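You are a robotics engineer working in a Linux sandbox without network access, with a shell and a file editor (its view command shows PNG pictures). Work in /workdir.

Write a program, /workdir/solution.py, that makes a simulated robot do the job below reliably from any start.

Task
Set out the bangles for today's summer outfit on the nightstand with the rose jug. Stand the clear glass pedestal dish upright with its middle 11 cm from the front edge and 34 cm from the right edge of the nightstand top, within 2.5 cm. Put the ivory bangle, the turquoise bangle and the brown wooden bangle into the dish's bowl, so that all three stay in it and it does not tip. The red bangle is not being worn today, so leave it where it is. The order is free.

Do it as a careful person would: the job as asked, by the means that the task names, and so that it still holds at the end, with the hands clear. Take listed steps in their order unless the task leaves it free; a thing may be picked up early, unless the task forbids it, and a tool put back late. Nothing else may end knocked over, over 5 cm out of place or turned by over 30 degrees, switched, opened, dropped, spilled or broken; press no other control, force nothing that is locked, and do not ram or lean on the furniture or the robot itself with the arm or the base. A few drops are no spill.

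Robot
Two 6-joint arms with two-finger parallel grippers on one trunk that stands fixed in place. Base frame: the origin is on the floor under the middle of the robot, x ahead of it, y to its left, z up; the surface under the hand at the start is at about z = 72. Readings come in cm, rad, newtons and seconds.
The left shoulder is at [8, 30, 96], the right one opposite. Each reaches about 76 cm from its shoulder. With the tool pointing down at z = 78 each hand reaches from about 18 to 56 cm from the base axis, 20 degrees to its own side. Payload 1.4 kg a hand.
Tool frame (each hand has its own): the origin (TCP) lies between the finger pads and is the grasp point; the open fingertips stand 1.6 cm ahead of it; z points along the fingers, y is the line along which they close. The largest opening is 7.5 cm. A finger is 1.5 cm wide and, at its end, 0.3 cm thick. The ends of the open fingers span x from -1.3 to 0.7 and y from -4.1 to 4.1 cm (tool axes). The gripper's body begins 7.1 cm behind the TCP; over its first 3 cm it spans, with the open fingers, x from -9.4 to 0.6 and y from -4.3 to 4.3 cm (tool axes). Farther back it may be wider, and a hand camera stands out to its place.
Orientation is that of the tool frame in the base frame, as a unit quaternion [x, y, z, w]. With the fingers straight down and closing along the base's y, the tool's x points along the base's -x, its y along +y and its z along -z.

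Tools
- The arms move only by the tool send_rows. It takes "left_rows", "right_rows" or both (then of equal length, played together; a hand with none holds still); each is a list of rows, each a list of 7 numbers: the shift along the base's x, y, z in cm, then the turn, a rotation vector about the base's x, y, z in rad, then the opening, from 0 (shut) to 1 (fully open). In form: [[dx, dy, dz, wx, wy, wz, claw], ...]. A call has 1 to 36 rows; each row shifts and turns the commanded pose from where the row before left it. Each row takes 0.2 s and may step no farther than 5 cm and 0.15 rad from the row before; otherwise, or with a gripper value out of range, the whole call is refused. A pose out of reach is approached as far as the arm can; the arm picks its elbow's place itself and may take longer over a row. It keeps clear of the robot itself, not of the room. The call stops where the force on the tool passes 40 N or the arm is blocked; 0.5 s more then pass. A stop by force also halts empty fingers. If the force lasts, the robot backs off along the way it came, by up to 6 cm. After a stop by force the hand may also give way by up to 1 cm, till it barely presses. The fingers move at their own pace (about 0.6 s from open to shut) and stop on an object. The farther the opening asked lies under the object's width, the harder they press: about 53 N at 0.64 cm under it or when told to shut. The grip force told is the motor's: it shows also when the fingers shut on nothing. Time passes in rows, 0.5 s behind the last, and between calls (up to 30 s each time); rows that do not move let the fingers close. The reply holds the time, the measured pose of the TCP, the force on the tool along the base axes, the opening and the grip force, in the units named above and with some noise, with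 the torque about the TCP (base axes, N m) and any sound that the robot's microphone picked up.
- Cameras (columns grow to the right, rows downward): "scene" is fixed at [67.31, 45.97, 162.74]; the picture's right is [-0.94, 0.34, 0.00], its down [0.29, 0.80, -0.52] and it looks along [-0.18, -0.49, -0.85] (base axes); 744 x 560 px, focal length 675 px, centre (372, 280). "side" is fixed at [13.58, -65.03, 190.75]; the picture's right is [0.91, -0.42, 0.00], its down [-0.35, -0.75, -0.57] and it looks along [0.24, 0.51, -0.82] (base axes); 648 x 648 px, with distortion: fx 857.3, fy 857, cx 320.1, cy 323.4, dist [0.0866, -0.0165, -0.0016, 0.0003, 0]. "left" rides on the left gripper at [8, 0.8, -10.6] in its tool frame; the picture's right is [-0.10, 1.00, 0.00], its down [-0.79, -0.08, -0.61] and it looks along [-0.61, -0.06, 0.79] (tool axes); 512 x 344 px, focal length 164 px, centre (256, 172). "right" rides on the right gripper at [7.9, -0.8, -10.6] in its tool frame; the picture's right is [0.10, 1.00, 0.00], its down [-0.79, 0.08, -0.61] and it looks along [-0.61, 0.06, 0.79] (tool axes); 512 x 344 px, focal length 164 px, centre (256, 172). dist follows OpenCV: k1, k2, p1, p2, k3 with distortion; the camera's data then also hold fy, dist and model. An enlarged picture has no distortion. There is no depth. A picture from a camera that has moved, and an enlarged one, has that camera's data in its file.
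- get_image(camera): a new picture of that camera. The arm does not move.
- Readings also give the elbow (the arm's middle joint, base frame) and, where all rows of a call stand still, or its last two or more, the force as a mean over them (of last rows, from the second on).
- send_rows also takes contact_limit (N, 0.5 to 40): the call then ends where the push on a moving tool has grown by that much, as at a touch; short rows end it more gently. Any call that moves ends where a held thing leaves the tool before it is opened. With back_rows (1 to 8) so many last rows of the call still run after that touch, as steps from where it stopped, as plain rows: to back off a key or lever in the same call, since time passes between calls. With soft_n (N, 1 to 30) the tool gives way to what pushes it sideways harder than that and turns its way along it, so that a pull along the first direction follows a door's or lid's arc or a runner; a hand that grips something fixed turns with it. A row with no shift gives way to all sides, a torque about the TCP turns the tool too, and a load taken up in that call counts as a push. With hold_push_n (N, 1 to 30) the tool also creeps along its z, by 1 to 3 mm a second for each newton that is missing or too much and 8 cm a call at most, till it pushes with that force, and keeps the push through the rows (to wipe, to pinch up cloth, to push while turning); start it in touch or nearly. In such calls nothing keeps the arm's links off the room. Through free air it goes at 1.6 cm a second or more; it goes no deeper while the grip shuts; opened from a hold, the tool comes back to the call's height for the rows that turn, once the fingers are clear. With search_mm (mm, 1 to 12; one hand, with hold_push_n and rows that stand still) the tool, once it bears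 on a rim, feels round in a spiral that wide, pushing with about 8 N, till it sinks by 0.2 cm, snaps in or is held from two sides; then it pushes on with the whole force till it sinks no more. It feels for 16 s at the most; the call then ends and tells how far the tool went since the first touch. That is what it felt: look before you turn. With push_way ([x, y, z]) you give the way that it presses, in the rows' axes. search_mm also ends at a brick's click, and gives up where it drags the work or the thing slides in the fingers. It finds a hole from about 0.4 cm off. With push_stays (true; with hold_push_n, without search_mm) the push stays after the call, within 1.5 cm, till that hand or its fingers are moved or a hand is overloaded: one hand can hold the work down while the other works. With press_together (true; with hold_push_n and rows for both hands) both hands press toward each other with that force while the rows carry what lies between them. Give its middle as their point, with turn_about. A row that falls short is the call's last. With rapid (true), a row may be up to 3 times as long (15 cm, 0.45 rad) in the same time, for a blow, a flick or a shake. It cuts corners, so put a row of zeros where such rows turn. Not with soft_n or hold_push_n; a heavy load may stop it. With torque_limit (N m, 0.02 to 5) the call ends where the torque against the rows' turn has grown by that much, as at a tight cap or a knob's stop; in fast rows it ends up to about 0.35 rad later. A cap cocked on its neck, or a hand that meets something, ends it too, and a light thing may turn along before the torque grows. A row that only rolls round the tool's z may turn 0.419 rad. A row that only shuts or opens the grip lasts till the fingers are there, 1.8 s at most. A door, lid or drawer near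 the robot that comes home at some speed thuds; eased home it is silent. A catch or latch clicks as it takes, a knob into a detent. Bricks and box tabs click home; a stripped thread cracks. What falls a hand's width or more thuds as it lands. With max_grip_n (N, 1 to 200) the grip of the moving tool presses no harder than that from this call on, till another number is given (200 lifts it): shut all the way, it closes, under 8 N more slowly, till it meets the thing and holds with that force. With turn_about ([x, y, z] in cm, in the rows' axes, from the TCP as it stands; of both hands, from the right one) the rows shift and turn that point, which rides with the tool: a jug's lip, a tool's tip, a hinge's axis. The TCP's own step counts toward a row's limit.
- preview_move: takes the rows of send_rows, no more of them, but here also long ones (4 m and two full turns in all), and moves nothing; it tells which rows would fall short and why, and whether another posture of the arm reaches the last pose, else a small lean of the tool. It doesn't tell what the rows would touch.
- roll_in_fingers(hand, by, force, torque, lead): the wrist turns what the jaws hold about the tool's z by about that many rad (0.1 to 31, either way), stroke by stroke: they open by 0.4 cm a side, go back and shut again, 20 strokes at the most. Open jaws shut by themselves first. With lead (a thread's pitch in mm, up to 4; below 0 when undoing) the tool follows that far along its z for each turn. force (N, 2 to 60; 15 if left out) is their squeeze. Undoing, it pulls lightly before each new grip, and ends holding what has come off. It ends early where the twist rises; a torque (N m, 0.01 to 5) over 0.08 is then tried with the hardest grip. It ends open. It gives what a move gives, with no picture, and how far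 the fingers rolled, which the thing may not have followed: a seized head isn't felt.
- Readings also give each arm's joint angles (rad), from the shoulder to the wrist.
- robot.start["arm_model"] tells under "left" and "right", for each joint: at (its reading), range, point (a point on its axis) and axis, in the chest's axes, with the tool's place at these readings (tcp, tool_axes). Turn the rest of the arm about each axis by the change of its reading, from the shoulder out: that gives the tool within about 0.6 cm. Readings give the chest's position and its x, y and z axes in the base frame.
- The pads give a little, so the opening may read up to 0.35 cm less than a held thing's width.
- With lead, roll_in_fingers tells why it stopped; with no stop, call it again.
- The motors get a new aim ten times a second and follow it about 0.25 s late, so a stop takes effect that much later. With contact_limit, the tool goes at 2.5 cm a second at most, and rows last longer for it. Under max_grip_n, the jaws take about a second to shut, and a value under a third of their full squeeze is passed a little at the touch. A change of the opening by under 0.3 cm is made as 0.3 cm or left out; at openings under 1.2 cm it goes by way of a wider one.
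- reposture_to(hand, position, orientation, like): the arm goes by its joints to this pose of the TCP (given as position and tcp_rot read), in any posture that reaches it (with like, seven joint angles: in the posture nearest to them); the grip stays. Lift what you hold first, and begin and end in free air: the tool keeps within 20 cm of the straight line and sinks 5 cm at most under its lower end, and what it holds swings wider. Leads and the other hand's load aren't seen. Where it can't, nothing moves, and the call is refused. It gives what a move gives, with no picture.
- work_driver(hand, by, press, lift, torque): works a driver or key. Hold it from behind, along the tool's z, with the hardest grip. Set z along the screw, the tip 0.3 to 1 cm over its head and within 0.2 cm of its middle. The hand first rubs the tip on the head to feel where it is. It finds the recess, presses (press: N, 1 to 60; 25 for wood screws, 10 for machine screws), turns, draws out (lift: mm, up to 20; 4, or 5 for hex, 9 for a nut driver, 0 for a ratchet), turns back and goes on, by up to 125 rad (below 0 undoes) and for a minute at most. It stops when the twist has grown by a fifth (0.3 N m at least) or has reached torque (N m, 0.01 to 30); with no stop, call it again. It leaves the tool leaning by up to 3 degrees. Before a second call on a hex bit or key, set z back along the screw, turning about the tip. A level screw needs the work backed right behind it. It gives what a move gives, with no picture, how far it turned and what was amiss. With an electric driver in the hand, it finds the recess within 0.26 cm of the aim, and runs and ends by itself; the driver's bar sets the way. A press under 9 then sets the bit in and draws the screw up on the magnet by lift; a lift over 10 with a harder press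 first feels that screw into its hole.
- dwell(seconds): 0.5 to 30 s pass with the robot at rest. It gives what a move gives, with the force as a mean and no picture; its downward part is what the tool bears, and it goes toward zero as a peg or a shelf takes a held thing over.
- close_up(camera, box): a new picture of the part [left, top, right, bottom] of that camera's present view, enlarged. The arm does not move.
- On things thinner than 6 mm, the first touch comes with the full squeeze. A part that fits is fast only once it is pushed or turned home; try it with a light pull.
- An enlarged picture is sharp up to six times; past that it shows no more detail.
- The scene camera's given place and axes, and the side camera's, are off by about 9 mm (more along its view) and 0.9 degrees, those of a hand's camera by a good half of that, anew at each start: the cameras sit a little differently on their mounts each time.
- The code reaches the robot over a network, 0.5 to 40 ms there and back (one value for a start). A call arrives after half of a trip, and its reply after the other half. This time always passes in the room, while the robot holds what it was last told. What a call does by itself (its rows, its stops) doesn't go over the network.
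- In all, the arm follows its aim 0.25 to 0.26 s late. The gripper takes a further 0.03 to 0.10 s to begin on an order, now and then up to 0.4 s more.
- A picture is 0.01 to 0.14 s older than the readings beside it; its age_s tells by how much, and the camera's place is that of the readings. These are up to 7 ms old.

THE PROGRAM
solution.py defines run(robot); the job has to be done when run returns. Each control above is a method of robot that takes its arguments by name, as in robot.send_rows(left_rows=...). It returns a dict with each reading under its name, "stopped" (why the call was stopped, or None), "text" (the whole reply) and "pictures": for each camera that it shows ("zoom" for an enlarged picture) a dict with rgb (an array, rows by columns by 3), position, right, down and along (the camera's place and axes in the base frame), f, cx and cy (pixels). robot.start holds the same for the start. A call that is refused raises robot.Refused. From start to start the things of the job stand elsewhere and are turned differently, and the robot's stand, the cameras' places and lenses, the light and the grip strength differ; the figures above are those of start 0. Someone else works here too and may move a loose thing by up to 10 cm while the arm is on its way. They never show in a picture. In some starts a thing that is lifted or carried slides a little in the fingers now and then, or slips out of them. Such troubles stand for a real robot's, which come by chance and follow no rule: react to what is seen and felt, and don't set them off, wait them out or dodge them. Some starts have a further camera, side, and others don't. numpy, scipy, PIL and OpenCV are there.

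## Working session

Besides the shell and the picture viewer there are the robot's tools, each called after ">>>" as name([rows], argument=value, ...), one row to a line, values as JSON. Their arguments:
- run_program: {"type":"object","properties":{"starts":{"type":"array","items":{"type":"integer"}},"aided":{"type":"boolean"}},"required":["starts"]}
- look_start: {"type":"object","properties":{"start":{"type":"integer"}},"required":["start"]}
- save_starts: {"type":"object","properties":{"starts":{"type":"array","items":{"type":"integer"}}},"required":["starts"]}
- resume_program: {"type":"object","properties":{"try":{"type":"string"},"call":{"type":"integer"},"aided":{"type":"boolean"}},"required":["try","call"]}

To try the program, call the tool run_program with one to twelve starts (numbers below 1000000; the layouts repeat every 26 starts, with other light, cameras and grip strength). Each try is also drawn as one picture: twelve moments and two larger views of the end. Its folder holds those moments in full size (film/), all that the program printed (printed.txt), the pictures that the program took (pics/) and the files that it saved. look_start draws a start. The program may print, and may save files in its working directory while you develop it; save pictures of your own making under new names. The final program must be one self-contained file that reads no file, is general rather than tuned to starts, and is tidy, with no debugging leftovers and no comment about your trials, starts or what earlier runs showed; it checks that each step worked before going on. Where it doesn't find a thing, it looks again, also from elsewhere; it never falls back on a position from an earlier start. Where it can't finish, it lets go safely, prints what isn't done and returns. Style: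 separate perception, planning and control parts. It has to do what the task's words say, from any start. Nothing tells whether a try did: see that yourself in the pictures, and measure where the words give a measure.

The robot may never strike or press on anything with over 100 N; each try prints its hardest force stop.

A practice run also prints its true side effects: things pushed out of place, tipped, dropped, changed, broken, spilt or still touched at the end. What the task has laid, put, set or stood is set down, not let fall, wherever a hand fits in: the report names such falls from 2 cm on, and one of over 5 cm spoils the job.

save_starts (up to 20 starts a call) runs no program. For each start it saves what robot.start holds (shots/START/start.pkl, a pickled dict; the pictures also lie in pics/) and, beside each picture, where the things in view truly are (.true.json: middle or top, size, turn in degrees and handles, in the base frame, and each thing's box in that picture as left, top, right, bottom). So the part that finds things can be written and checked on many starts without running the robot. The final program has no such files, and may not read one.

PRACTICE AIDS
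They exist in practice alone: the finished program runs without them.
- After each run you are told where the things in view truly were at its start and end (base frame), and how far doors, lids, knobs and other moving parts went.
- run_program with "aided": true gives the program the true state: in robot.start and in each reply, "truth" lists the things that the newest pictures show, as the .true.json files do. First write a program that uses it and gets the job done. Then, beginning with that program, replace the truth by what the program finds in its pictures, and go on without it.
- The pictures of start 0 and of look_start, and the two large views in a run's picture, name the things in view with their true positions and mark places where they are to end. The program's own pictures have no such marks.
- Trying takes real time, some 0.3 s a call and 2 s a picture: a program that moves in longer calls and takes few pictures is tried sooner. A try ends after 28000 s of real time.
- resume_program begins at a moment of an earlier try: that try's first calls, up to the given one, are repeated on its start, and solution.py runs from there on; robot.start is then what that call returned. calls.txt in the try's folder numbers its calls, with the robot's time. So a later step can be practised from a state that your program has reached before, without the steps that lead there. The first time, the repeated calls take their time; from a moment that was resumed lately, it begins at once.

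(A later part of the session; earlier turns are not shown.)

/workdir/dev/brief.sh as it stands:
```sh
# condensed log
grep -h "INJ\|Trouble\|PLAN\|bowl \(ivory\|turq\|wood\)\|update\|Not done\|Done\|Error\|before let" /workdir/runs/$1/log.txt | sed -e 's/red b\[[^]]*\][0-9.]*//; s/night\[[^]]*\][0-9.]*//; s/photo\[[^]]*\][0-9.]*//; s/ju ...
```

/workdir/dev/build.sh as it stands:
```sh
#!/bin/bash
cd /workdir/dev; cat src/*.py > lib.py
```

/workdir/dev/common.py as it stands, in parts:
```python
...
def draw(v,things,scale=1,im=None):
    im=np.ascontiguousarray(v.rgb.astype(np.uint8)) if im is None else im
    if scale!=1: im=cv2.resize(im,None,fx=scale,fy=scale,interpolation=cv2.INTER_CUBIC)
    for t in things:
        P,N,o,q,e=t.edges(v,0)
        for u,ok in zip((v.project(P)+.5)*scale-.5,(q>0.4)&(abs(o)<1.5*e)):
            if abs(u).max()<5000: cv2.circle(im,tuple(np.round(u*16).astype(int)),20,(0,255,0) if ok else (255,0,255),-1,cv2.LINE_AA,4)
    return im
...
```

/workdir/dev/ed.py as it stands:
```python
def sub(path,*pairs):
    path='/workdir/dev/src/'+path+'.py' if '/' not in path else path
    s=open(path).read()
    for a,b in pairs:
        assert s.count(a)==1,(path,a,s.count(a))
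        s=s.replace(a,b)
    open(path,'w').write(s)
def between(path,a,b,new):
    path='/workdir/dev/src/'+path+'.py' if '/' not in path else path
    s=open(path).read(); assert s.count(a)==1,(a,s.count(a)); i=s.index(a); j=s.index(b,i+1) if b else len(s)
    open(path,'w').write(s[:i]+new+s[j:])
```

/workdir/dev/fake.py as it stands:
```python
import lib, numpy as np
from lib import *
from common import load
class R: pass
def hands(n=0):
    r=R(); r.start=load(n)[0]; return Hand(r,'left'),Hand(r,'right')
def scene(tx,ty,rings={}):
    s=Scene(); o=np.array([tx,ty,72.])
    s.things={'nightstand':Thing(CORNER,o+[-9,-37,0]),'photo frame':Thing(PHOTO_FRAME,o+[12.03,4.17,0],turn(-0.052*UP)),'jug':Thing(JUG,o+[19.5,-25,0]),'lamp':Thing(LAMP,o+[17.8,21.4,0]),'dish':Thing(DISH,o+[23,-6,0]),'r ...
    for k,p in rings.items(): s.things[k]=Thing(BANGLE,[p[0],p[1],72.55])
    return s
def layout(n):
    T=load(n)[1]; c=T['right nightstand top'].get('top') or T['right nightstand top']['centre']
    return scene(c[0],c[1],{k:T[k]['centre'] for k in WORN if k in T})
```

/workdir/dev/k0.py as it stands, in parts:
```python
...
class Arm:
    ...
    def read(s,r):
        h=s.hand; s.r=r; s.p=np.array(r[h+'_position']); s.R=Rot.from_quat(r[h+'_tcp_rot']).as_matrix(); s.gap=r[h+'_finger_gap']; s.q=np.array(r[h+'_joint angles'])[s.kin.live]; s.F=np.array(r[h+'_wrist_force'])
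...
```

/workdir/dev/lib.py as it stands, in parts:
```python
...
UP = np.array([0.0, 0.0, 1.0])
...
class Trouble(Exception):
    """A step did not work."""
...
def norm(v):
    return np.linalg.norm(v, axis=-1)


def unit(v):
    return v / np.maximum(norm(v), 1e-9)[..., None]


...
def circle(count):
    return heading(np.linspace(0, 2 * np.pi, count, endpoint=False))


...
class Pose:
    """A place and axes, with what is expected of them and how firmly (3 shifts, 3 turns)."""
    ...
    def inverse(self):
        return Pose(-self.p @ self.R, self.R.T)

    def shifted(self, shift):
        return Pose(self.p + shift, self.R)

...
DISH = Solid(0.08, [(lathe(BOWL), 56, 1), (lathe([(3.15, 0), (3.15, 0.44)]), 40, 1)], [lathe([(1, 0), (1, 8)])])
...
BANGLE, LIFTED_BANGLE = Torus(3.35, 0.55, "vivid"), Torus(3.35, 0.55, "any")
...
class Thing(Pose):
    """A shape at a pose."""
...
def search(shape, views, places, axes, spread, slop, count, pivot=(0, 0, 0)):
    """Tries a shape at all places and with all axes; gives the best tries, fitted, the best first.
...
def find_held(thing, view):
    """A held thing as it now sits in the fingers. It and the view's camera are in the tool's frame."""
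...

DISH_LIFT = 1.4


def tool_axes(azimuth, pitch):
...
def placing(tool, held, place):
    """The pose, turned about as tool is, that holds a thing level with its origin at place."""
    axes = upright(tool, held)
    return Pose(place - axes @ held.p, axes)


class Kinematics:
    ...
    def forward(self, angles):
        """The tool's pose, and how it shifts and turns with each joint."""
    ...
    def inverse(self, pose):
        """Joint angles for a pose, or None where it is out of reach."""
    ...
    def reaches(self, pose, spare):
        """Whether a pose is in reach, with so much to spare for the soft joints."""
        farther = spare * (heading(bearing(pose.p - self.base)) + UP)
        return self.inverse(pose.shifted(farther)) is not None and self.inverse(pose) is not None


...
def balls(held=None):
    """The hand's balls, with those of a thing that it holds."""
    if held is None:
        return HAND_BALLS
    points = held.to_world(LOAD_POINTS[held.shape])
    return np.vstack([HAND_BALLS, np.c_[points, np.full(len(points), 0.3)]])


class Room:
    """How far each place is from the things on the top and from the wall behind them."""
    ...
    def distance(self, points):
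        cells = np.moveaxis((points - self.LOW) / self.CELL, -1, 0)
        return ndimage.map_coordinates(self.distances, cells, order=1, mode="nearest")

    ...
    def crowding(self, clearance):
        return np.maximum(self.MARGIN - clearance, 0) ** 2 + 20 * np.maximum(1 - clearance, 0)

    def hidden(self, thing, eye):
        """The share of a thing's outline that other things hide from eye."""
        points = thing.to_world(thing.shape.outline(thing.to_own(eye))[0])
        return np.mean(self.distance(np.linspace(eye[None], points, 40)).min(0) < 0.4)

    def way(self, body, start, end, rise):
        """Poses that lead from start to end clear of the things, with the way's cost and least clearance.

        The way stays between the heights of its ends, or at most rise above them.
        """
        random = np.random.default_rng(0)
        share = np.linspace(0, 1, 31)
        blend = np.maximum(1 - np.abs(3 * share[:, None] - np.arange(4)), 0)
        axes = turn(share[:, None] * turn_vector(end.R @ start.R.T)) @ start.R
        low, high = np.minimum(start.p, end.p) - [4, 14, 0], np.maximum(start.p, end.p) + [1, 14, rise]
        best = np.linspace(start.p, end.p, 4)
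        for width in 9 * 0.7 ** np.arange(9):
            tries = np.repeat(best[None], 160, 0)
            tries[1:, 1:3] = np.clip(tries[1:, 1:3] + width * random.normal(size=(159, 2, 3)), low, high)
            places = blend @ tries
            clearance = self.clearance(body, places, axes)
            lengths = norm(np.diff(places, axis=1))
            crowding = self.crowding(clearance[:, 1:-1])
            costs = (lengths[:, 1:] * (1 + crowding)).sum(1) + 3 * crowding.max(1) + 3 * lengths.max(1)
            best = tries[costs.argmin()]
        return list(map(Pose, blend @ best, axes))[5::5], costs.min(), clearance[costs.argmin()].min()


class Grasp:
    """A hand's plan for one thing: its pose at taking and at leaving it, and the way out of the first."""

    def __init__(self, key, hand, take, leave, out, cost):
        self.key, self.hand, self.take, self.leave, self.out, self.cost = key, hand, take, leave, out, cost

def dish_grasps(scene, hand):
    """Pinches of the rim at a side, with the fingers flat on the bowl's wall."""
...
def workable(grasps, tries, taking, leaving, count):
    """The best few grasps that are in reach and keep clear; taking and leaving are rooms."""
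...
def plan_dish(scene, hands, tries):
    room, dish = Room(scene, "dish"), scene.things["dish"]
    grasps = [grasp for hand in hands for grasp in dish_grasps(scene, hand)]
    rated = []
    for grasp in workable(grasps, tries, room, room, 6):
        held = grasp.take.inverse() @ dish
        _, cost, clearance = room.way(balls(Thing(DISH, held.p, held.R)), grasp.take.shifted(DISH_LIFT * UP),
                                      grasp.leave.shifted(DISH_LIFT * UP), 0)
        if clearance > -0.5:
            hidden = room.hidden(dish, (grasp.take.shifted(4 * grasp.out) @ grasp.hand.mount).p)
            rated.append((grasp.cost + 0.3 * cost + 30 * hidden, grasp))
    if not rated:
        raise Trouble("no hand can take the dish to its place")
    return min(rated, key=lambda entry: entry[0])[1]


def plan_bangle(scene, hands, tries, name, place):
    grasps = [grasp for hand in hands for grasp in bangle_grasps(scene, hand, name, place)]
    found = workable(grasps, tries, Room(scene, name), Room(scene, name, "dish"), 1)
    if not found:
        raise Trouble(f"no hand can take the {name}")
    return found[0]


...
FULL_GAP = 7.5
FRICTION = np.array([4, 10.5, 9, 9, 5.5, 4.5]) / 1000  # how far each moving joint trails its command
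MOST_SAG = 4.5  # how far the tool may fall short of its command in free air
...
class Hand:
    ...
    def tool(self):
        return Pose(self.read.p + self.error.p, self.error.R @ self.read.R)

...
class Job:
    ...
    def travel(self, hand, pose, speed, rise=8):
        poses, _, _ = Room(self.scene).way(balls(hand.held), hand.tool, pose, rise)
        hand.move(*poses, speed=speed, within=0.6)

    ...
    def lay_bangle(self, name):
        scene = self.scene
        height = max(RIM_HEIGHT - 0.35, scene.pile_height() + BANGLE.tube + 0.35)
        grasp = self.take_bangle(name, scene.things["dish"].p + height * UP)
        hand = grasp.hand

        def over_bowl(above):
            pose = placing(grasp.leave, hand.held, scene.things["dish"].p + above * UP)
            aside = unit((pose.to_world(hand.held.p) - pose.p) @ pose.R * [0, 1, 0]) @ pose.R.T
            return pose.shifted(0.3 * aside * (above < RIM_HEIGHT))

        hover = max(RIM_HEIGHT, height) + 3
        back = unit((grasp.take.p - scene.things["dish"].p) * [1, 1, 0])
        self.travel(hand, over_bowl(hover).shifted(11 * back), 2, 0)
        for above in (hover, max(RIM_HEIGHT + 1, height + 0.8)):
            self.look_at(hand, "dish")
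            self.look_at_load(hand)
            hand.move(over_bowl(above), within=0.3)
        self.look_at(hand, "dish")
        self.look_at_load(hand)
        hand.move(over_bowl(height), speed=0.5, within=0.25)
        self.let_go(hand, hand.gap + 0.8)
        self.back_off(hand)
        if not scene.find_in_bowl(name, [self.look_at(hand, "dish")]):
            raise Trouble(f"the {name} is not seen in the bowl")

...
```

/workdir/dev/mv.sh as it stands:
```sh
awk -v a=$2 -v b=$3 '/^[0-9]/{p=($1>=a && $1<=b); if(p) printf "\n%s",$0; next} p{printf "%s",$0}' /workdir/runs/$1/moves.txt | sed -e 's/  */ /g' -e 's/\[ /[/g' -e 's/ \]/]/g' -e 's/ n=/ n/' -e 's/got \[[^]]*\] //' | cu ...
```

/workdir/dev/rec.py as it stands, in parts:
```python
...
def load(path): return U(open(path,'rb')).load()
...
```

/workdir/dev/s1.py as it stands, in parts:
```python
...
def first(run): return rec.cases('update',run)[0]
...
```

```bash
cd /workdir; dev/brief.sh 022_start104; echo; grep -n "held" runs/022_start104/log.txt | head -12 | cut -c1-150; echo; dev/brief.sh 022_start107 | grep -v update; grep "held" runs/022_start107/log.txt | tail -13 | cut -c1-150
```

```text
[0 0s] INJ {'goal': [0, 0, 6], 'drop': {'ivory': 1.0}}
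[25 22s] update 9 views; woode[47. 27.5]0.83 ivory[ 41.6 -14.9]0.95 turqu[40.5 9. ]0.91 dish[67.7 -6.6]0.68 bowl [] missing [] dish_err 21.05
[25 22s] INJECT goal 0 6
[25 22s] PLAN turquoise turquoise left 0.3 0.0 -1.0 9.0
[60 72s] before let go [41.86 14.52 72.45] tilt 0.3 TRUE [41.7, 14.3, 72.5] 0
[73 85s] update 4 views; woode[47.1 27.5]0.81 ivory[ 41.6 -14.9]0.91 dish[67.8 -6.5]0.67 turqu[41.6 14.1]0.88 bowl [] missing [] dish_err 22.75
[73 85s] PLAN dish dish right 0.6 0.85 1.0 8.0
[102 113s] Trouble: what the fingers hold is not seen
[113 121s] before let go [68.24 -6.5 72.12] tilt 1.4 TRUE [68.1, -5.9, 78.6] 4
[127 136s] update 4 views; woode[47.1 27.5]0.82 ivory[ 41.6 -14.9]0.90 turqu[41.6 14.1]0.88 dish[68.5 -5.8]0.62 bowl [] missing [] dish_err 23.15
[127 136s] PLAN dish dish right 0.6 0.6 1.0 3.0
[184 192s] before let go [47.24 2.73 72.34] tilt 1.0 TRUE [47.2, 3.1, 78.6] 3
[197 205s] update 4 views; woode[47.1 27.5]0.83 ivory[ 41.6 -15. ]0.93 turqu[41.6 14.1]0.91 dish[47.4 3. ]0.71 bowl [] missing [] dish_err 0.66
[197 205s] PLAN ivory ivory right 0.54 0.0 1.0 11.5
[222 231s] INJECT drop 1.0
[223 236s] Trouble: the held thing has left the tool
[223 236s] before let go [42.72 -6.69 87.8 ] tilt 0.6 TRUE [43.0, -6.3, 72.5] 0
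[236 250s] update 4 views; woode[47.1 27.5]0.82 turqu[41.6 14.1]0.89 dish[47.4 3. ]0.71 ivory[42.9 -6.4]0.91 bowl [] missing [] dish_err 0.66
[236 250s] PLAN wooden wooden left 0.3 0.4 1.0 11.1
[285 300s] before let go [47.38 2.91 84.52] tilt 0.2 TRUE [47.5, 3.2, 84.6] 1
[290 304s] bowl wooden True (([-0.07, -0.01, 10.99]), 2) TRUE [47.5, 3.3, 83.1] 5
[301 315s] update 4 views; turqu[41.6 14.1]0.89 dish[47.4 3.1]0.69 ivory[42.9 -6.4]0.94 bowl ['wooden'] missing [] dish_err 0.72
[301 315s] PLAN ivory ivory left 0.3 0.0 -1.0 12.6
[342 357s] before let go [47.75 3.31 84.56] tilt 0.2 TRUE [47.7, 3.3, 84.6] 0
[347 361s] bowl ivory True (([ 0.21, 0.07, 12.05]), 5) TRUE [47.7, 3.3, 84.1] 5
[358 372s] update 4 views; turqu[41.6 14.2]0.89 dish[47.4 3. ]0.67 bowl ['wooden', 'ivory'] missing [] dish_err 0.72
[358 372s] PLAN turquoise turquoise left 0.3 0.4 1.0 10.3
[403 416s] before let go [47.26 3.09 85.64] tilt 0.5 TRUE [47.6, 3.5, 85.8] 1
[408 420s] bowl turquoise True (([ 0.07, 0.14, 12.73]), 8) TRUE [47.7, 3.4, 85.1] 5
[418 430s] update 4 views; dish[47.4 3. ]0.68 bowl ['wooden', 'ivory', 'turquoise'] missing [] dish_err 0.72
[418 430s] Done.

15:[52 64s] held 0.69 [0.05 3.3  1.14] d [-0.03 -0.16  0.06] lean 0.4 TRUE [40.7, 9.0, 75.0] 0
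44:[102 113s] held 0.22 [ 8.89 -2.76  9.25] d [ 0.01  0.07 -0.02] lean 1.4 TRUE [67.6, -6.0, 79.8] 3
72:[155 163s] held 0.55 [ 6.81 -2.2  11.19] d [ 0.06  0.19 -0.03] lean 1.9 TRUE [68.5, -5.6, 79.7] 2
76:[160 169s] held 0.76 [ 6.84 -2.18 11.16] d [ 0.02  0.01 -0.03] lean 0.5 TRUE [64.1, -10.0, 79.5] 0
78:[164 173s] held 0.66 [ 6.84 -2.18 11.12] d [ 0.    0.01 -0.04] lean 0.7 TRUE [59.2, -13.9, 79.5] 1
80:[168 177s] held 0.70 [ 6.84 -2.18 11.1 ] d [ 0.   -0.01 -0.03] lean 0.1 TRUE [52.9, -9.2, 80.2] 2
82:[171 181s] held 0.67 [ 6.84 -2.19 11.12] d [-0.   -0.01  0.03] lean 0.7 TRUE [45.9, -4.1, 79.4] 1
84:[174 183s] held 0.62 [ 6.79 -2.2  11.18] d [-0.05 -0.01  0.06] lean 0.4 TRUE [46.7, -0.7, 79.2] 1
86:[177 186s] held 0.61 [ 6.78 -2.21 11.18] d [-0.02 -0.01 -0.  ] lean 0.7 TRUE [47.3, 2.8, 79.1] 2
102:[222 231s] held 0.69 [ 0.01 -3.36  1.42] d [-0.55  0.11  0.38] lean 0.7 TRUE [41.9, -14.6, 74.8] 0
106:[223 236s] STOP the held thing has left the tool
107:[223 236s] Trouble: the held thing has left the tool

[0 0s] INJ {'loosen': {'ivory': 2, 'turquoise': 1, 'wooden': 3}}
[25 22s] PLAN dish dish right 0.8 0.85 1.0 5.5
[80 85s] before let go [46.89 -3.21 71.99] tilt 0.7 TRUE [47.2, -3.2, 78.5] 2
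[93 98s] PLAN ivory ivory right 0.42 0.4 -1.0 12.2
[118 123s] INJECT loosen 2
[131 134s] before let go [46.94 -2.89 84.44] tilt 0.1 TRUE [47.4, -3.0, 84.3] 1
[136 138s] bowl ivory True (([-0. , 0.01, 11.21]), 3) TRUE [47.4, -3.1, 83.1] 3
[146 148s] PLAN turquoise turquoise left 0.54 0.0 -1.0 11.6
[177 175s] INJECT loosen 1
[195 190s] before let go [47.02 -3.07 84.72] tilt 0.6 TRUE [47.3, -3.0, 84.8] 1
[200 194s] bowl turquoise True (([-0.14, 0.18, 12. ]), 3) TRUE [47.3, -3.0, 84.1] 3
[211 205s] PLAN wooden wooden left 0.54 0.0 1.0 11.3
[237 233s] INJECT loosen 3
[250 244s] before let go [47.04 -3.04 85.43] tilt 0.3 TRUE [47.3, -3.2, 85.4] 1
[255 247s] bowl wooden True (([-0.09, -0.19, 12.99]), 2) TRUE [47.2, -3.3, 85.1] 3
[266 258s] Done.
[74 80s] held 0.52 [ 9.03 -2.31  9.16] d [ 0.    0.   -0.02] lean 0.2 TRUE [47.1, -3.5, 79.6] 1
[118 123s] held 0.56 [0.16 3.27 1.19] d [-0.12 -0.11  0.05] lean 1.2 TRUE [43.0, -15.9, 74.8] 1
[122 127s] held 0.52 [0.15 3.25 1.22] d [-0.01 -0.02  0.03] lean 0.9 TRUE [46.0, -13.8, 87.6] 0
[126 130s] held 0.53 [0.17 3.24 1.24] d [ 0.02 -0.01  0.02] lean 0.4 TRUE [47.3, -3.3, 87.5] 1
[130 132s] held 0.50 [0.18 3.26 1.27] d [0.02 0.01 0.03] lean 0.6 TRUE [47.3, -2.9, 85.7] 0
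[177 175s] held 0.69 [0.06 3.35 1.37] d [-0.4   0.06  0.45] lean 1.6 TRUE [39.6, 9.4, 74.9] 1
[181 179s] held 0.58 [0.07 3.33 1.33] d [ 0.01 -0.02 -0.03] lean 0.4 TRUE [39.7, 4.5, 87.5] 1
[190 187s] held 0.60 [0.13 3.36 1.37] d [0.06 0.03 0.03] lean 0.8 TRUE [47.0, -2.9, 87.5] 2
[194 188s] held 0.53 [0.09 3.34 1.34] d [-0.03 -0.02 -0.03] lean 0.8 TRUE [47.2, -3.2, 85.8] 1
[237 233s] held 0.54 [ 0.2  -3.18  1.2 ] d [ 0.01 -0.17 -0.04] lean 1.0 TRUE [42.2, 19.3, 74.8] 1
[241 237s] held 0.51 [ 0.18 -3.29  1.2 ] d [-0.02 -0.11  0.  ] lean 1.0 TRUE [46.3, 8.0, 88.1] 1
[245 240s] held 0.49 [ 0.19 -3.3   1.25] d [ 0.01 -0.01  0.05] lean 0.5 TRUE [47.6, -3.1, 88.4] 1
[249 242s] held 0.51 [ 0.16 -3.34  1.26] d [-0.03 -0.04  0.01] lean 0.3 TRUE [47.4, -3.1, 86.2] 2
```

```bash
cd /workdir/dev && cat rec.py | head -40; python - <<'E'
import rec,glob,lib,numpy as np,cv2,pickle
from lib import *
from common import draw
last=None
for f in sorted(glob.glob('/workdir/runs/022_start104/rec_*.pkl'),key=lambda f:f[-7:]):
    d=rec.load(f); t=d['truth'].get('right bedside lamp')
    k=(tuple(t['centre']),t.get('turn'))
    if k!=last: print(f[-20:],k,d['name']); last=k
d=rec.load('/workdir/runs/022_start104/rec_held_102.pkl'); t,v=d['args']
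d2=rec.load('/workdir/runs/022_start104/rec_held_155.pkl'); t2,v2=d2['args']
ims=[cv2.resize(x,(480,360)) for x in (v.rgb[...,::-1].copy(),draw(v,[find_held(t,v)]),draw(v2,[find_held(t2,v2)]))]
cv2.imwrite('/workdir/view/a.png',np.hstack(ims))
E
```

```text
"""record / replay of perception calls"""
import pickle, io, cv2, numpy as np, lib, glob
def shapes(): return {id(v):k for k,v in vars(lib).items() if isinstance(v,(lib.Solid,lib.Torus,lib.Corner))}|{id(lib.BANGLES['red bangle']):'RED'}
def mkview(png,d):
    v=lib.View(dict(rgb=cv2.imdecode(png,1),f=d['f'][0],fy=d['f'][1],cx=d['centre'][0]+.5,cy=d['centre'][1]+.5,dist=d['dist']),d['camera']); return v
class P(pickle.Pickler):
    def persistent_id(s,o): return s.sh.get(id(o))
    def reducer_override(s,o):
        if isinstance(o,lib.View): return mkview,(cv2.imencode('.png',o.rgb,[16,1])[1],dict(f=o.f,centre=o.centre,dist=o.dist,camera=o.camera))
        return NotImplemented
class U(pickle.Unpickler):
    def persistent_load(s,k): return lib.BANGLES['red bangle'] if k=='RED' else getattr(lib,k)
def dump(o,path):
    with open(path,'wb') as f:
        p=P(f); p.sh=shapes(); p.dump(o)
def load(path): return U(open(path,'rb')).load()
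def cases(kind,runs='*'): return sorted(glob.glob(f'/workdir/runs/{runs}/rec_{kind}_*.pkl'))
4/rec_update_025.pkl ((62.8, 20.9, 89.4), None) None
04/rec_track_270.pkl ((64.0, 21.2, 89.6), None) wooden bangle
04/rec_track_276.pkl ((62.8, 20.7, 89.4), None) wooden bangle
```

View /workdir/view/a.png

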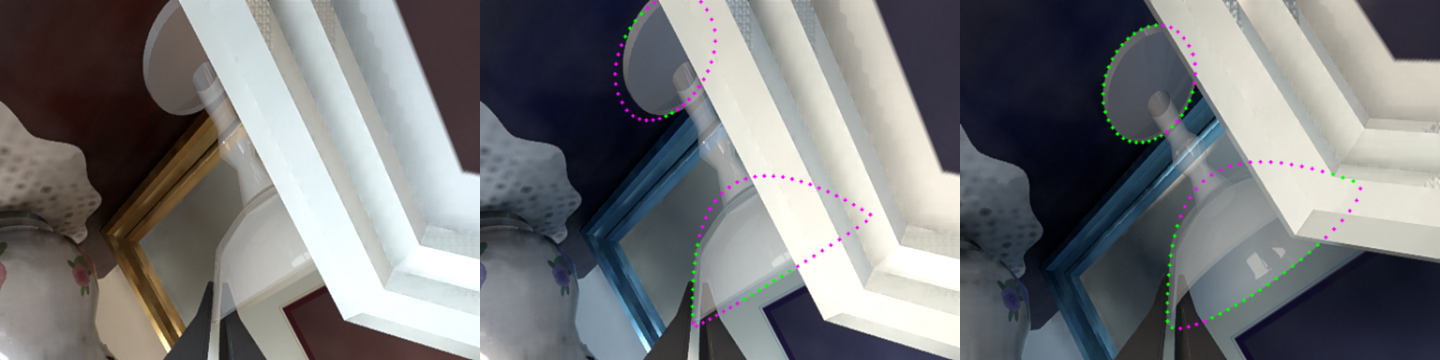

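```bash
cd /workdir && awk -F'[][ ]' '$2>=236 && $2<=284' runs/022_start104/log.txt | cut -c1-175 | grep -v "update"; dev/mv.sh 022_start104 258 276; ls runs/022_start104/film
```

```text
[236 250s] PLAN wooden bangle wooden bangle left 0.3 0.4 1.0 11.1
[239 257s]   way [ 35.2  23.1 100.2] [38.3 25.3 93.5] [41.4 28.2 87.6] [45.5 30.5 81.8] cost 24 clear 3.5
[241 261s]   locate tool [45.14 29.97 82.39] err [-0.42 -0.37 -0.25] [ 0.2  3.  -5.6] gap 3.6
[242 261s] track wooden bangle True [47.05 27.6  72.69] 0.63 cam [-0.14 -0.02  0.82] [-2.   1.3 -0.5] TRUE [47.3, 27.8, 72.5] 0
[244 263s]   locate tool [45.69 30.62 77.79] err [-0.52 -0.32 -0.13] [ 0.5  3.2 -5.3] gap 3.6
[245 263s] track wooden bangle True [47.08 27.69 72.7 ] 0.71 cam [-0.    0.    0.13] [0.3 0.3 0.1] TRUE [47.3, 27.8, 72.5] 0
[247 264s]   locate tool [45.46 30.69 75.32] err [-0.53 -0.24 -0.02] [ 0.7  3.5 -5.3] gap 3.6
[248 264s] track wooden bangle True [47.09 27.63 72.7 ] 0.69 cam [ 0.04 -0.13 -0.03] [ 0.3 -0.1  0.2] TRUE [47.3, 27.8, 72.5] 0
[256 271s] lower 0.07 tool [45.52 30.62 73.89] err [-0.49 -0.32 -0.05] [ 0.9  3.3 -5.2] gap 3.6 off [ 0.02 -0.    0.07] TRUE [47.3, 27.8, 72.5] 0
[265 281s] held 0.57 [-0.05 -3.36  1.29] d [0.05 0.18 0.09] lean 0.8 TRUE [46.6, 28.1, 74.7] 1
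[265 281s] pinched tool [44.89 30.73 76.14] err [-0.49 -0.32 -0.05] [ 0.9  3.3 -5.2] gap 0.94 TRUE [46.6, 28.1, 74.7] 1
[265 281s]   way [44.9 30.7 76.1] [40.9 25.  83.4] [40.9 16.6 89. ] [48.1 17.  89. ] cost 206 clear -0.8
[269 288s]   locate tool [48.05 17.66 88.41] err [ 0.    0.21 -0.47] [ 1.2  2.2 -5.2] gap 0.94
[270 288s] track dish True [47.37  3.06 71.98] 0.64 cam [ 0.28  0.49 -0.61] [ 0.2 -1.2  0.1] TRUE [47.5, 3.2, 78.4] 0
[271 288s] held 0.54 [-0.06 -3.37  1.29] d [-0.01 -0.01 -0.  ] lean 1.2 TRUE [46.7, 14.9, 87.2] 1
[275 293s]   locate tool [49.05  6.31 89.16] err [ 0.09  0.44 -0.48] [ 2.2  2.  -5.3] gap 0.94
[276 293s] track dish True [47.35  3.   71.98] 0.67 cam [0.03 0.06 0.08] [ 1.  -0.2 -0.1] TRUE [47.5, 3.2, 78.4] 0
[277 293s] held 0.53 [-0.06 -3.38  1.29] d [ 0. -0.  0.] lean 0.9 TRUE [47.7, 3.5, 87.9] 2
[280 296s]   locate tool [48.95  5.96 87.01] err [ 0.    0.38 -0.48] [ 1.9  1.9 -5.5] gap 0.94
[281 296s] track dish True [47.38  3.01 71.99] 0.61 cam [ 0.    0.07 -0.04] [-0.3  0.  -0.3] TRUE [47.5, 3.2, 78.4] 0
[282 296s] held 0.52 [-0.07 -3.4   1.31] d [-0.01 -0.02  0.02] lean 0.2 TRUE [47.6, 3.2, 85.8] 0

258 n1 cmd [0. 0. 0.] [0. 0. 0.] at [45.97 31.12 73.9] F [-3.7 -0.4 5.7] gap 0.97 ([47.2, 28.1, 72.5], 0) short [-0.01 0. 0.] [0. 0. 0.]
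259 n6 cmd [0.72 0.02 3.63] [0. -1.2 -0.] at [45.88 31.09 75.78] F [0.3 -0.3 -2.7] gap 0.94 ([47.1, 28.1, 74.2], 1) short [0.09 0.03 0.62] [-0. -0.5 -0.1]
260 n3 cmd [-0.65 0.01 0.21] [-0.1 0.6 -0.1] at [45.58 31.01 76.32] F [3.8 -0.4 -3.1] gap 0.94 ([46.8, 28.0, 74.8], 1) short [0.39 0.11 0.08] [0.2 -0.6 0.2]
261 n2 cmd [1.16 0.27 -0.23] [0.6 -1.5 0.9] at [46.8 31.12 76.72] F [-4.6 0.3 1.7] gap 0.94 ([48.1, 28.1, 75.2], 2) short [-0.83 0. -0.32] [-0.1 1.5 -0.2]
262 n3 cmd [-2.02 -0.17 -0.8] [-0.5 3.6 -0.9] at [45.1 31.09 75.93] F [-4.2 -0.2 2.2] gap 0.94 ([46.3, 28.0, 74.5], 2) short [0.87 0.03 0.47] [0.2 -1.5 -0.]
263 n3 cmd [2.45 0.25 1.75] [0.9 -4.7 0.2] at [46.56 31.23 76.68] F [-2.4 0.1 -1.2] gap 0.94 ([47.8, 28.1, 75.1], 1) short [-0.59 -0.11 -0.28] [-0. 1.3 -0.1]
264 n3 cmd [-2.17 -0.46 -1.56] [-0.1 4.6 -0.5] at [45.38 31.05 76.19] F [-4.4 1.2 2.3] gap 0.94 ([46.6, 28.1, 74.7], 1) short [0.59 0.07 0.21] [-0.4 -1.1 0.5]
266 n20 cmd [4.09 -13.7 13.32] [-2.2 -1.9 -52.] at [49.55 16.77 90.21] F [-8.2 -0.7 -0.4] gap 0.94 ([48.2, 13.9, 88.8], 3) short [-0.99 0.58 -1.17] [3.4 -0.6 -0.3]
267 n2 cmd [-0.99 0.4 -0.72] [3.6 -2. -0.5] at [48.24 17.54 88.26] F [5. -1.2 0.2] gap 0.94 ([46.9, 14.9, 86.6], 1) short [0.32 -0.19 0.78] [-0.3 -1. 0.1]
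268 n2 cmd [0.4 -0.26 1.22] [-0.5 -0.9 0.6] at [48.05 17.45 88.88] F [4.6 -0.6 -1.4] gap 0.94 ([46.7, 14.9, 87.2], 1) short [0.51 -0.1 0.16] [-0.5 -1.5 0.1]
272 n13 cmd [0.67 -11.49 -0.35] [0.9 0.2 0.] at [49.31 6.07 89.68] F [-9.7 6. -2.6] gap 0.94 ([48.1, 3.8, 87.9], 2) short [-0.47 -0.18 -0.16] [0.3 0.7 -0.]
273 n2 cmd [-0.87 0.05 -0.69] [0.8 1.6 -0.] at [48.59 6.01 88.96] F [1.7 -0.9 0.4] gap 0.94 ([47.4, 3.9, 87.2], 3) short [0.25 -0.12 0.56] [-0.8 -0.2 -0.]
274 n2 cmd [0.76 -0.17 1.08] [-1.8 -0.8 0.2] at [48.96 5.87 89.64] F [-6.3 3.7 -1.5] gap 0.94 ([47.7, 3.5, 87.9], 2) short [-0.12 0.02 -0.12] [0.2 0.2 -0.2]

00_0s.png
01_22s.png
02_64s.png
03_85s.png
04_108s.png
05_136s.png
06_169s.png
07_205s.png
08_250s.png
09_308s.png
10_372s.png
11_430s.png
```

```bash
cd /workdir/dev && cat > fr2.py <<'E'
import pickle,glob,numpy as np,lib,collections,re
from lib import *
from fake import hands
np.set_printoptions(precision=1,suppress=True,linewidth=200)
H=dict(zip(('left','right'),hands()))
live=[0,1,3,4,5,6]
for f in sorted(glob.glob('/workdir/runs/0[12][6792]_*/rows.pkl'))[2:]:
    if '012_' in f: continue
    R=pickle.load(open(f,'rb')); out=''
    for side in ('left','right'):
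        rs=[r for r in R if r['side']==side]; D=collections.defaultdict(list); way=np.zeros(6)
        for a,b in zip(rs,rs[1:]):
            qa,qb=np.array(a['q'])[live],np.array(b['q'])[live]; dq=qb-qa
            J=H[side].kinematics.forward((qa+qb)/2)[1]; tot=b['rows'][:,:6].sum(0); c=np.linalg.lstsq(J,tot,rcond=None)[0]
            if norm(tot[:3])<5 and abs(a['gap']-b['gap'])<0.3 and min(a['p'][2],b['p'][2])>75.3 and a['gap']>0.7:
                for j in range(6):
                    if abs(dq[j])>0.0025 and way[j]==-np.sign(dq[j]): D[j].append((c[j]-dq[j])*np.sign(dq[j])/2*1000)
            way=np.where(np.abs(dq)>0.0015,np.sign(dq),way)
        out+='  '+' '.join('%4.1f/%-3.1f'%(np.median(D[j]),np.std(D[j])) if len(D[j])>2 else '   -    ' for j in range(6))
    print(f.split('/')[3][-7:],out)
E
python fr2.py; python - <<'E'
import glob,re
for f in sorted(glob.glob('/workdir/runs/0[12][5679 2]_*/log.txt')):
    if '012_' in f: continue
    L=open(f).read().split('\n'); o=[]
    for i,l in enumerate(L):
        m=re.search(r'way .* clear (\S+)',l)
        if m and float(m[1])<1 and not ('way' in L[i+1] or 'PLAN dish' in L[i+1]): o.append(l.split()[0][1:]+':'+m[1])
    if o: print(f.split('/')[3],*o)
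E
```

```text
start13    2.4/1.8 10.2/2.6  5.2/3.6  4.3/3.0  3.4/3.4  2.7/1.7   3.0/1.4 10.5/2.4  7.1/2.5  5.7/3.1    -      2.1/1.7
start16    3.5/1.6    -      4.7/2.3  3.6/2.0  4.2/2.3  2.2/0.9   3.0/1.4 10.3/4.2  4.0/5.5  3.9/2.5  3.5/1.4  2.9/2.1
start18      -      5.7/4.1  6.7/4.4  8.2/3.9  4.9/1.9  2.5/2.7     -     15.4/6.1  8.6/1.2  4.7/1.9  5.2/0.8  5.5/2.3
start19      -      3.7/4.2    -        -      2.8/1.5    -       2.7/1.5 11.1/4.9  4.0/6.2  4.7/2.4  3.7/1.8  3.4/1.8
start23    2.1/2.3    -      5.6/2.6  2.6/2.2  3.8/2.5  0.4/2.1   3.1/1.3    -      4.8/1.8  4.7/2.9  3.5/1.0    -    
_start6      -        -      4.9/2.6  7.5/2.4  3.7/1.7    -       1.3/1.9  6.5/5.1  4.5/2.9 -0.9/4.2  2.0/3.6  3.6/1.0
start20      -      9.4/4.4  2.6/4.1  4.7/3.1    -      3.1/1.2   2.8/1.4 15.6/3.9  4.2/4.8  3.3/3.9  3.8/1.7  4.3/2.2
start22    4.5/0.5    -      2.8/3.1  2.8/3.9  3.0/4.4    -       3.6/1.4    -      8.1/2.0  5.0/1.4  5.2/1.7  2.2/1.2
start24    2.8/0.5  5.6/2.0  4.3/2.7  4.5/2.9  3.5/1.3  2.6/1.9   3.8/0.7    -      4.8/2.9  4.9/2.3  2.3/2.1  2.6/2.3
start25    2.5/1.6  9.8/4.9  8.1/2.4  4.4/2.3  2.5/2.5  3.0/0.7   2.6/2.0 11.6/5.6  6.2/5.7  3.4/4.1  4.8/2.2  3.4/2.9
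start40    2.6/1.9  7.6/2.3  4.5/1.8  4.4/2.0  3.8/2.6  3.0/2.4   2.2/1.8    -      7.0/6.2  4.8/2.8  4.3/0.7  2.8/0.9
start41    1.8/0.9  9.0/2.6  6.4/4.1  7.5/3.4  3.6/3.1  2.5/0.9   1.3/0.8    -      4.6/2.8    -      3.4/2.4  4.0/1.0
start42    2.6/1.0    -      6.5/1.8  5.2/2.1  3.5/1.5  3.9/1.7   3.3/1.6 10.1/3.1  6.5/2.8  3.1/2.6  4.5/1.7  1.9/1.4
_start7      -        -      8.0/1.4  6.3/1.0    -        -       3.5/1.2 11.3/4.3  3.8/2.7  2.4/3.6  3.6/2.4  4.2/3.1
tart103    3.0/1.1 13.2/5.3  4.0/4.5  2.7/3.8  4.6/0.9  4.3/0.9   1.7/1.2    -        -      5.4/2.7  5.0/1.4  2.4/1.5
tart104    2.3/2.4  9.7/4.4  5.8/3.1  3.6/3.3  4.2/2.4  3.9/1.0   3.5/2.5    -      6.8/3.9  5.3/3.6  4.2/2.6    -    
tart105      -        -        -        -        -        -       3.1/1.0 10.9/3.1  5.3/5.1  6.0/3.4  4.4/2.5  3.2/2.0
tart106    4.4/1.0    -        -        -      4.9/1.3 -2.3/3.2   3.6/0.9 -1.4/6.4  1.3/6.2  5.4/2.7  3.7/2.0  3.2/1.8
tart107    2.5/1.0  8.0/4.7  6.4/1.7  6.5/2.9  3.8/1.9  3.1/1.8   2.8/0.8    -      6.3/3.7  3.6/4.5  5.0/2.0  4.1/0.4
015_start11 228:-0.2
015_start15 122:0.7
015_start19 143:0.1 151:0.1 159:0.1 167:0.1 175:0.1 183:0.1 191:0.1 199:0.1 207:0.1 215:0.1 223:0.1 231:0.1 239:0.1 247:0.1
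015_start23 223:0.7
015_start6 267:-0.2 275:-0.2 283:-0.2 291:-0.2 299:-0.2 307:-0.2 315:-0.2 323:-0.2 331:-0.2 339:-0.2 347:-0.2 355:-0.2
015_start9 62:0.4
016_start11 55:0.8
016_start16 62:0.3
016_start18 54:0.6
016_start6 62:0.3
017_start20 77:-0.0
017_start40 53:0.7
017_start41 53:0.3
017_start7 52:0.8
022_start104 155:0.1 265:-0.8
022_start107 55:0.8
```

```bash
cd /workdir/dev && cat > p3.py <<'E'
from fake import *
H=hands()
for tx in (40,45,50):
  for ty in (-5.5,-0.5,4.5):
    s=scene(tx,ty); room,dish=Room(s,'dish'),s.things['dish']
    gs=[g for h in H for g in dish_grasps(s,h)]; o=[]
    for g in workable(gs,Counter(),room,room,6):
        held=g.take.inverse()@dish
        _,cost,cl=room.way(balls(Thing(DISH,held.p,held.R)),g.take.shifted(DISH_LIFT*UP),g.leave.shifted(DISH_LIFT*UP),0)
        hid=[room.hidden(dish,(g.take.shifted(b*g.out)@g.hand.mount).p) for b in (4,0)]
        o.append((g.cost+0.3*cost+30*hid[0],'%s %.1f %.2f %+d c%.0f w%.0f cl%.1f h%.2f/%.2f'%(g.key[1][0],*g.key[2:],g.cost,0.3*cost,cl,*hid)))
    print(tx,ty,' | '.join('%.0f: %s'%x for x in sorted(o)[:4]))
E
python p3.py
```

```text
40 -5.5 39: r 0.8 0.85 +1 c4 w30 cl1.5 h0.17/0.14 | 41: r 0.6 0.60 +1 c3 w30 cl1.5 h0.25/0.25 | 46: r 0.8 0.60 +1 c5 w39 cl1.0 h0.06/0.03 | 47: r 1.0 0.85 +1 c6 w40 cl1.1 h0.03/0.00
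40 -0.5 40: r 0.8 0.85 +1 c6 w32 cl1.2 h0.07/0.03 | 40: r 0.6 0.60 +1 c5 w32 cl1.2 h0.12/0.09 | 42: r 0.6 0.85 +1 c6 w25 cl1.7 h0.33/0.31 | 50: r 0.8 0.60 +1 c6 w43 cl1.0 h0.01/0.00
40 4.5 33: r 0.6 0.85 +1 c5 w25 cl1.7 h0.14/0.12 | 39: r 0.6 0.60 +1 c6 w33 cl1.2 h0.03/0.02 | 40: r 0.8 0.85 +1 c7 w32 cl1.1 h0.01/0.00 | 42: l 1.2 0.60 +1 c5 w19 cl1.8 h0.57/0.71
45 -5.5 40: r 0.6 0.60 +1 c3 w29 cl1.5 h0.27/0.32 | 40: r 0.8 0.85 +1 c4 w29 cl1.5 h0.23/0.16 | 44: r 1.0 0.85 +1 c6 w37 cl1.0 h0.04/0.00 | 44: r 0.8 0.60 +1 c4 w37 cl1.0 h0.09/0.06
45 -0.5 37: r 0.8 0.85 +1 c5 w29 cl1.6 h0.09/0.04 | 38: r 0.6 0.60 +1 c4 w29 cl1.5 h0.15/0.12 | 41: r 0.6 0.85 +1 c8 w24 cl1.8 h0.34/0.30 | 44: r 0.8 0.60 +1 c6 w38 cl1.0 h0.02/0.00
45 4.5 35: r 0.6 0.85 +1 c5 w24 cl1.8 h0.21/0.17 | 38: r 0.8 0.85 +1 c6 w30 cl1.3 h0.04/0.00 | 38: r 0.6 0.60 +1 c5 w30 cl1.3 h0.08/0.05 | 48: r 0.8 0.60 +1 c8 w40 cl1.0 h0.00/0.00
50 -5.5 38: r 0.6 0.60 +1 c3 w27 cl1.7 h0.26/0.33 | 39: r 0.8 0.85 +1 c4 w27 cl1.7 h0.27/0.22 | 42: r 1.0 0.85 +1 c5 w35 cl1.0 h0.05/0.00 | 42: r 0.8 0.60 +1 c4 w36 cl1.0 h0.09/0.07
50 -0.5 35: r 0.8 0.85 +1 c5 w27 cl1.7 h0.10/0.06 | 41: r 0.6 0.85 +1 c8 w22 cl1.9 h0.38/0.41 | 43: r 1.0 0.85 +1 c7 w37 cl1.0 h0.00/0.00 | 53: r 1.0 1.10 +1 c22 w29 cl1.5 h0.05/0.02
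50 4.5 35: r 0.8 0.85 +1 c6 w28 cl1.6 h0.04/0.00 | 35: r 0.6 0.85 +1 c6 w22 cl2.0 h0.26/0.24 | 49: r 1.0 0.85 +1 c9 w40 cl1.3 h0.00/0.00 | 50: r 0.8 1.10 +1 c22 w24 cl1.9 h0.12/0.10
```

```bash
cd /workdir/dev && python - <<'E'
from ed import *
sub('f_kin',('30 * hidden, grasp','150 * hidden ** 2, grasp'),
('''        return list(map(Pose, blend @ best, axes))[5::5], costs.min(), clearance[costs.argmin()].min()
''','''        return list(map(Pose, blend @ best, axes))[5::5], costs.min(), clearance[costs.argmin()].min()

    def stopover(self, body, start, end, distance):
        """A pose at a distance beside end, on the side of start as far as the things allow."""
        places = end.p + distance * circle(36)
        costs = self.crowding(self.clearance(body, places, end.R)) + norm((places - start.p)[:, :2])
        return Pose(places[costs.argmin()], end.R)
'''),
('''DISH_LIFT = 1.4
''','''DISH_LIFT = 1.4
LEAST_CLEARANCE = -0.5  # the balls that stand for the hand are that much larger than it
'''),
('        if clearance > -0.5:\n','        if clearance > LEAST_CLEARANCE:\n'))
sub('h_hand',('np.array([4, 10.5, 9, 9, 5.5, 4.5]) / 1000','np.array([3.2, 10, 6.8, 6.5, 4.5, 3.6]) / 1000'),
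('''        poses, _, _ = Room(self.scene).way(balls(hand.held), hand.tool, pose, rise)
''','''        room, body = Room(self.scene), balls(hand.held)
        poses, _, clearance = room.way(body, hand.tool, pose, rise)
        if clearance < min(room.clearance(body, hand.tool.p, hand.tool.R), 0) + LEAST_CLEARANCE:
            raise Trouble(f"the {hand.side} hand has no clear way")
'''),
('''        back = unit((grasp.take.p - scene.things["dish"].p) * [1, 1, 0])
        self.travel(hand, over_bowl(hover).shifted(11 * back), 2, 0)
''','''        self.travel(hand, Room(scene).stopover(balls(hand.held), hand.tool, over_bowl(hover), 11), 2, 0)
'''))
E
./build.sh; python -c "import lib, dbg"; cat > p4.py <<'E'
# map of ring places: can they be taken, and how clear are the ways
from fake import *
import sys
H=hands()
tx,ty=float(sys.argv[1]),float(sys.argv[2])
for dx in (-5,-1,3,7,11):
    row=[]
    for dy in np.arange(36,-34,-5):
        s=scene(tx,ty); s.things['dish']=Thing(DISH,s.goal); p=np.array([tx+dx,ty+dy,72.55]); n='ivory bangle'
        if Room(s).distance(p+3.9*circle(24)).min()<0.6 or Room(s).distance(p[None])[0]<1: row.append('    .    '); continue
        s.things[n]=Thing(BANGLE,p)
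        try: g=plan_bangle(s,H,Counter(),n,s.goal+12.44*UP)
        except Trouble: row.append('  NONE   '); continue
        c0=Room(s).way(balls(),g.hand.lookout,g.take.shifted(8*UP),8)[2]
        held=g.take.inverse()@s.things.pop(n); held=Thing(LIFTED_BANGLE,held.p,held.R); room=Room(s); b=balls(held)
        st=g.take.shifted(2.5*UP); over=placing(g.leave,held,s.goal+15.8*UP); so=room.stopover(b,st,over,11)
        c1=room.way(b,st,so,0)[2]; c2=room.clearance(b,np.linspace(so.p,over.p,12),over.R).min()
        row.append('%s%4.1f%4.1f'%(g.key[1][0],min(c0,c1),c2)+('' if g.hand.kinematics.reaches(so,0.5) else '!'))
    print('%3d'%dx,'|'.join(row))
E
(python p4.py 45 -0.5 > /tmp/a.txt & python p4.py 40 4.5 > /tmp/b.txt; wait; python p4.py 50 -5.5 >/tmp/c.txt); python -c "print('dy ','|'.join('%9d'%y for y in range(36,-34,-5)))"; cat /tmp/a.txt; echo; cat /tmp/b.txt; echo; cat /tmp/c.txt
```

```text
dy         36|       31|       26|       21|       16|       11|        6|        1|       -4|       -9|      -14|      -19|      -24|      -29
 -5 l 3.0 2.2|l 2.9 2.2|l 2.9 2.2|l 3.0 2.2|l 2.8 2.2|r 2.8 2.2|r 2.8 2.2|r 1.1 2.2|    .    |l 2.6 2.2|r 2.8 2.2|r 1.6 2.2|    .    |    .    
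 -1 l 3.0 2.2|l 3.0 2.2|l 2.9 2.2|l 2.9 2.2|l 3.0 2.2|l 2.9 2.2|r 2.7 2.2|    .    |    .    |    .    |r 2.7 2.2|r 1.6 2.2|    .    |    .    
  3 l 3.0 2.2|l 3.0 2.2|l 3.0 2.2|l 2.7 2.2|l 3.0 2.2|r 3.0 2.2|l 2.5 2.2|    .    |    .    |    .    |r 2.7 2.2|r 2.4 2.2|    .    |    .    
  7 l 3.0 2.2|l 3.0 2.2|l 0.7 2.2|  NONE   |l 0.9 2.2|r 1.7 2.2|l 1.5 2.2|    .    |    .    |r 1.1 2.2|r 2.7 2.2|r 2.2 2.2|r 2.7 2.2|r 2.3 2.2
 11 l 3.0 2.2|l 0.7 2.2|    .    |    .    |    .    |    .    |    .    |    .    |    .    |r 1.8 2.2|r 1.7 2.2|r 1.0 2.2|r-0.3 2.2|r 0.2 2.2

 -5 l 2.7 2.2|l 2.8 2.2|l 2.7 2.2|l 2.7 2.2|l 2.7 2.2|l 2.7 2.2|r 2.8 2.2|r 1.4 2.2|    .    |l 2.1 2.2|l 2.8 2.2|    .    |    .    |    .    
 -1 l 2.9 2.2|l 2.8 2.2|l 2.7 2.2|l 2.9 2.2|l 2.9 2.2|l 2.7 2.2|l 2.3 2.2|    .    |    .    |    .    |r 2.7 2.2|    .    |    .    |    .    
  3 l 2.9 2.2|l 2.9 2.2|l 2.8 2.2|l 2.8 2.2|l 2.9 2.2|l 2.7 2.2|l 2.2 2.2|    .    |    .    |    .    |r 2.8 2.2|r 2.4 2.2|    .    |    .    
  7 l 2.3 2.2|l 2.4 2.2|l 0.4 2.2|  NONE   |l 1.0 2.2|l 1.5 2.2|l 1.4 2.2|    .    |    .    |r 0.5 2.2|r 2.7 2.2|r 2.7 2.2|r 2.6 2.2|r 2.3 2.2
 11 l 2.3 2.2|l 0.8 2.2|    .    |    .    |    .    |    .    |    .    |    .    |    .    |r 2.1 2.2|l 2.8 2.2|r 0.9 2.2|r-0.3 2.2|r 0.3 2.2

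 -5 l 2.8 2.2|l 2.7 2.2|l 2.8 2.2|r 2.8 2.2|r 2.8 2.2|r 2.8 2.2|r 2.7 2.2|r 1.3 2.2|    .    |r 2.1 2.2|r 2.8 2.2|r 1.6 2.2|    .    |    .    
 -1 l 2.8 2.2|l 2.7 2.2|l 2.8 2.2|r 2.4 2.2|r 2.7 2.2|r 2.8 2.2|r 2.7 2.2|    .    |    .    |    .    |r 2.8 2.2|    .    |    .    |    .    
  3 l 2.8 2.2|l 2.7 2.2|l 2.7 2.2|l 2.7 2.2|r 2.7 2.2|r 2.7 2.2|r 1.6 2.2|    .    |    .    |    .    |r 3.0 2.2|r 2.4 2.2|    .    |    .    
  7 l 2.7 2.2|l 2.7 2.2|l 0.7 2.2|l-0.3 2.2|l 1.0 2.2|r 1.7 2.2|r 1.2 2.2|    .    |    .    |r 0.9 2.2!|r 2.9 2.2|r 2.3 2.2|r 2.4 2.2|r 2.5 2.2
 11 l 2.7 2.2|l 0.5 2.2|    .    |    .    |    .    |    .    |    .    |    .    |    .    |r 1.9 2.2|r 2.1 2.2|r 0.9 2.2|r-0.3 2.2|r 0.4 2.2
```

```bash
cd /workdir/dev && echo '{}' > inject.json && cat > judge.py <<'E'
"""per run: calls, troubles, nudges of bystanders seen in the truth records, largest dish tilt while carried"""
import sys,glob,re,rec,numpy as np,os
for d in sorted(glob.glob('/workdir/runs/'+sys.argv[1])):
    L=open(d+'/log.txt').read(); first={}; worst={}
    for f in sorted(glob.glob(d+'/rec_*.pkl'),key=lambda f:f[-7:]):
        for k,t in rec.load(f)['truth'].items():
            if any(w in k for w in ('lamp','frame','jug','red','doily')) and 'centre' in t and 'switch' not in k:
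                first.setdefault(k,np.array(t['centre'])); m=np.linalg.norm(first[k]-t['centre'])
                if m>0.15 and m>worst.get(k,(0,))[0]: worst[k]=(round(m,1),f[-7:-4])
    tilt=[int(x) for x in re.findall(r'held \S+ \[ ?[5-9].*TRUE .*\] (\d+)',L)]
    held=[float(x) for x in re.findall(r'held (\d\.\d\d)',L)]; trk=[float(x) for x in re.findall(r'track .* True \[.*?\] (\d\.\d\d)',L)]
    print(os.path.basename(d),L.strip().split('\n')[-1].split(']')[0],'tilt',max(tilt,default=0),'held',min(held,default=0),'track',min(trk,default=0),worst or '',re.findall(r'\[(\d+) \d+s\] Trouble: (.*)',L) or '')
E
```

```text
(no output)
```

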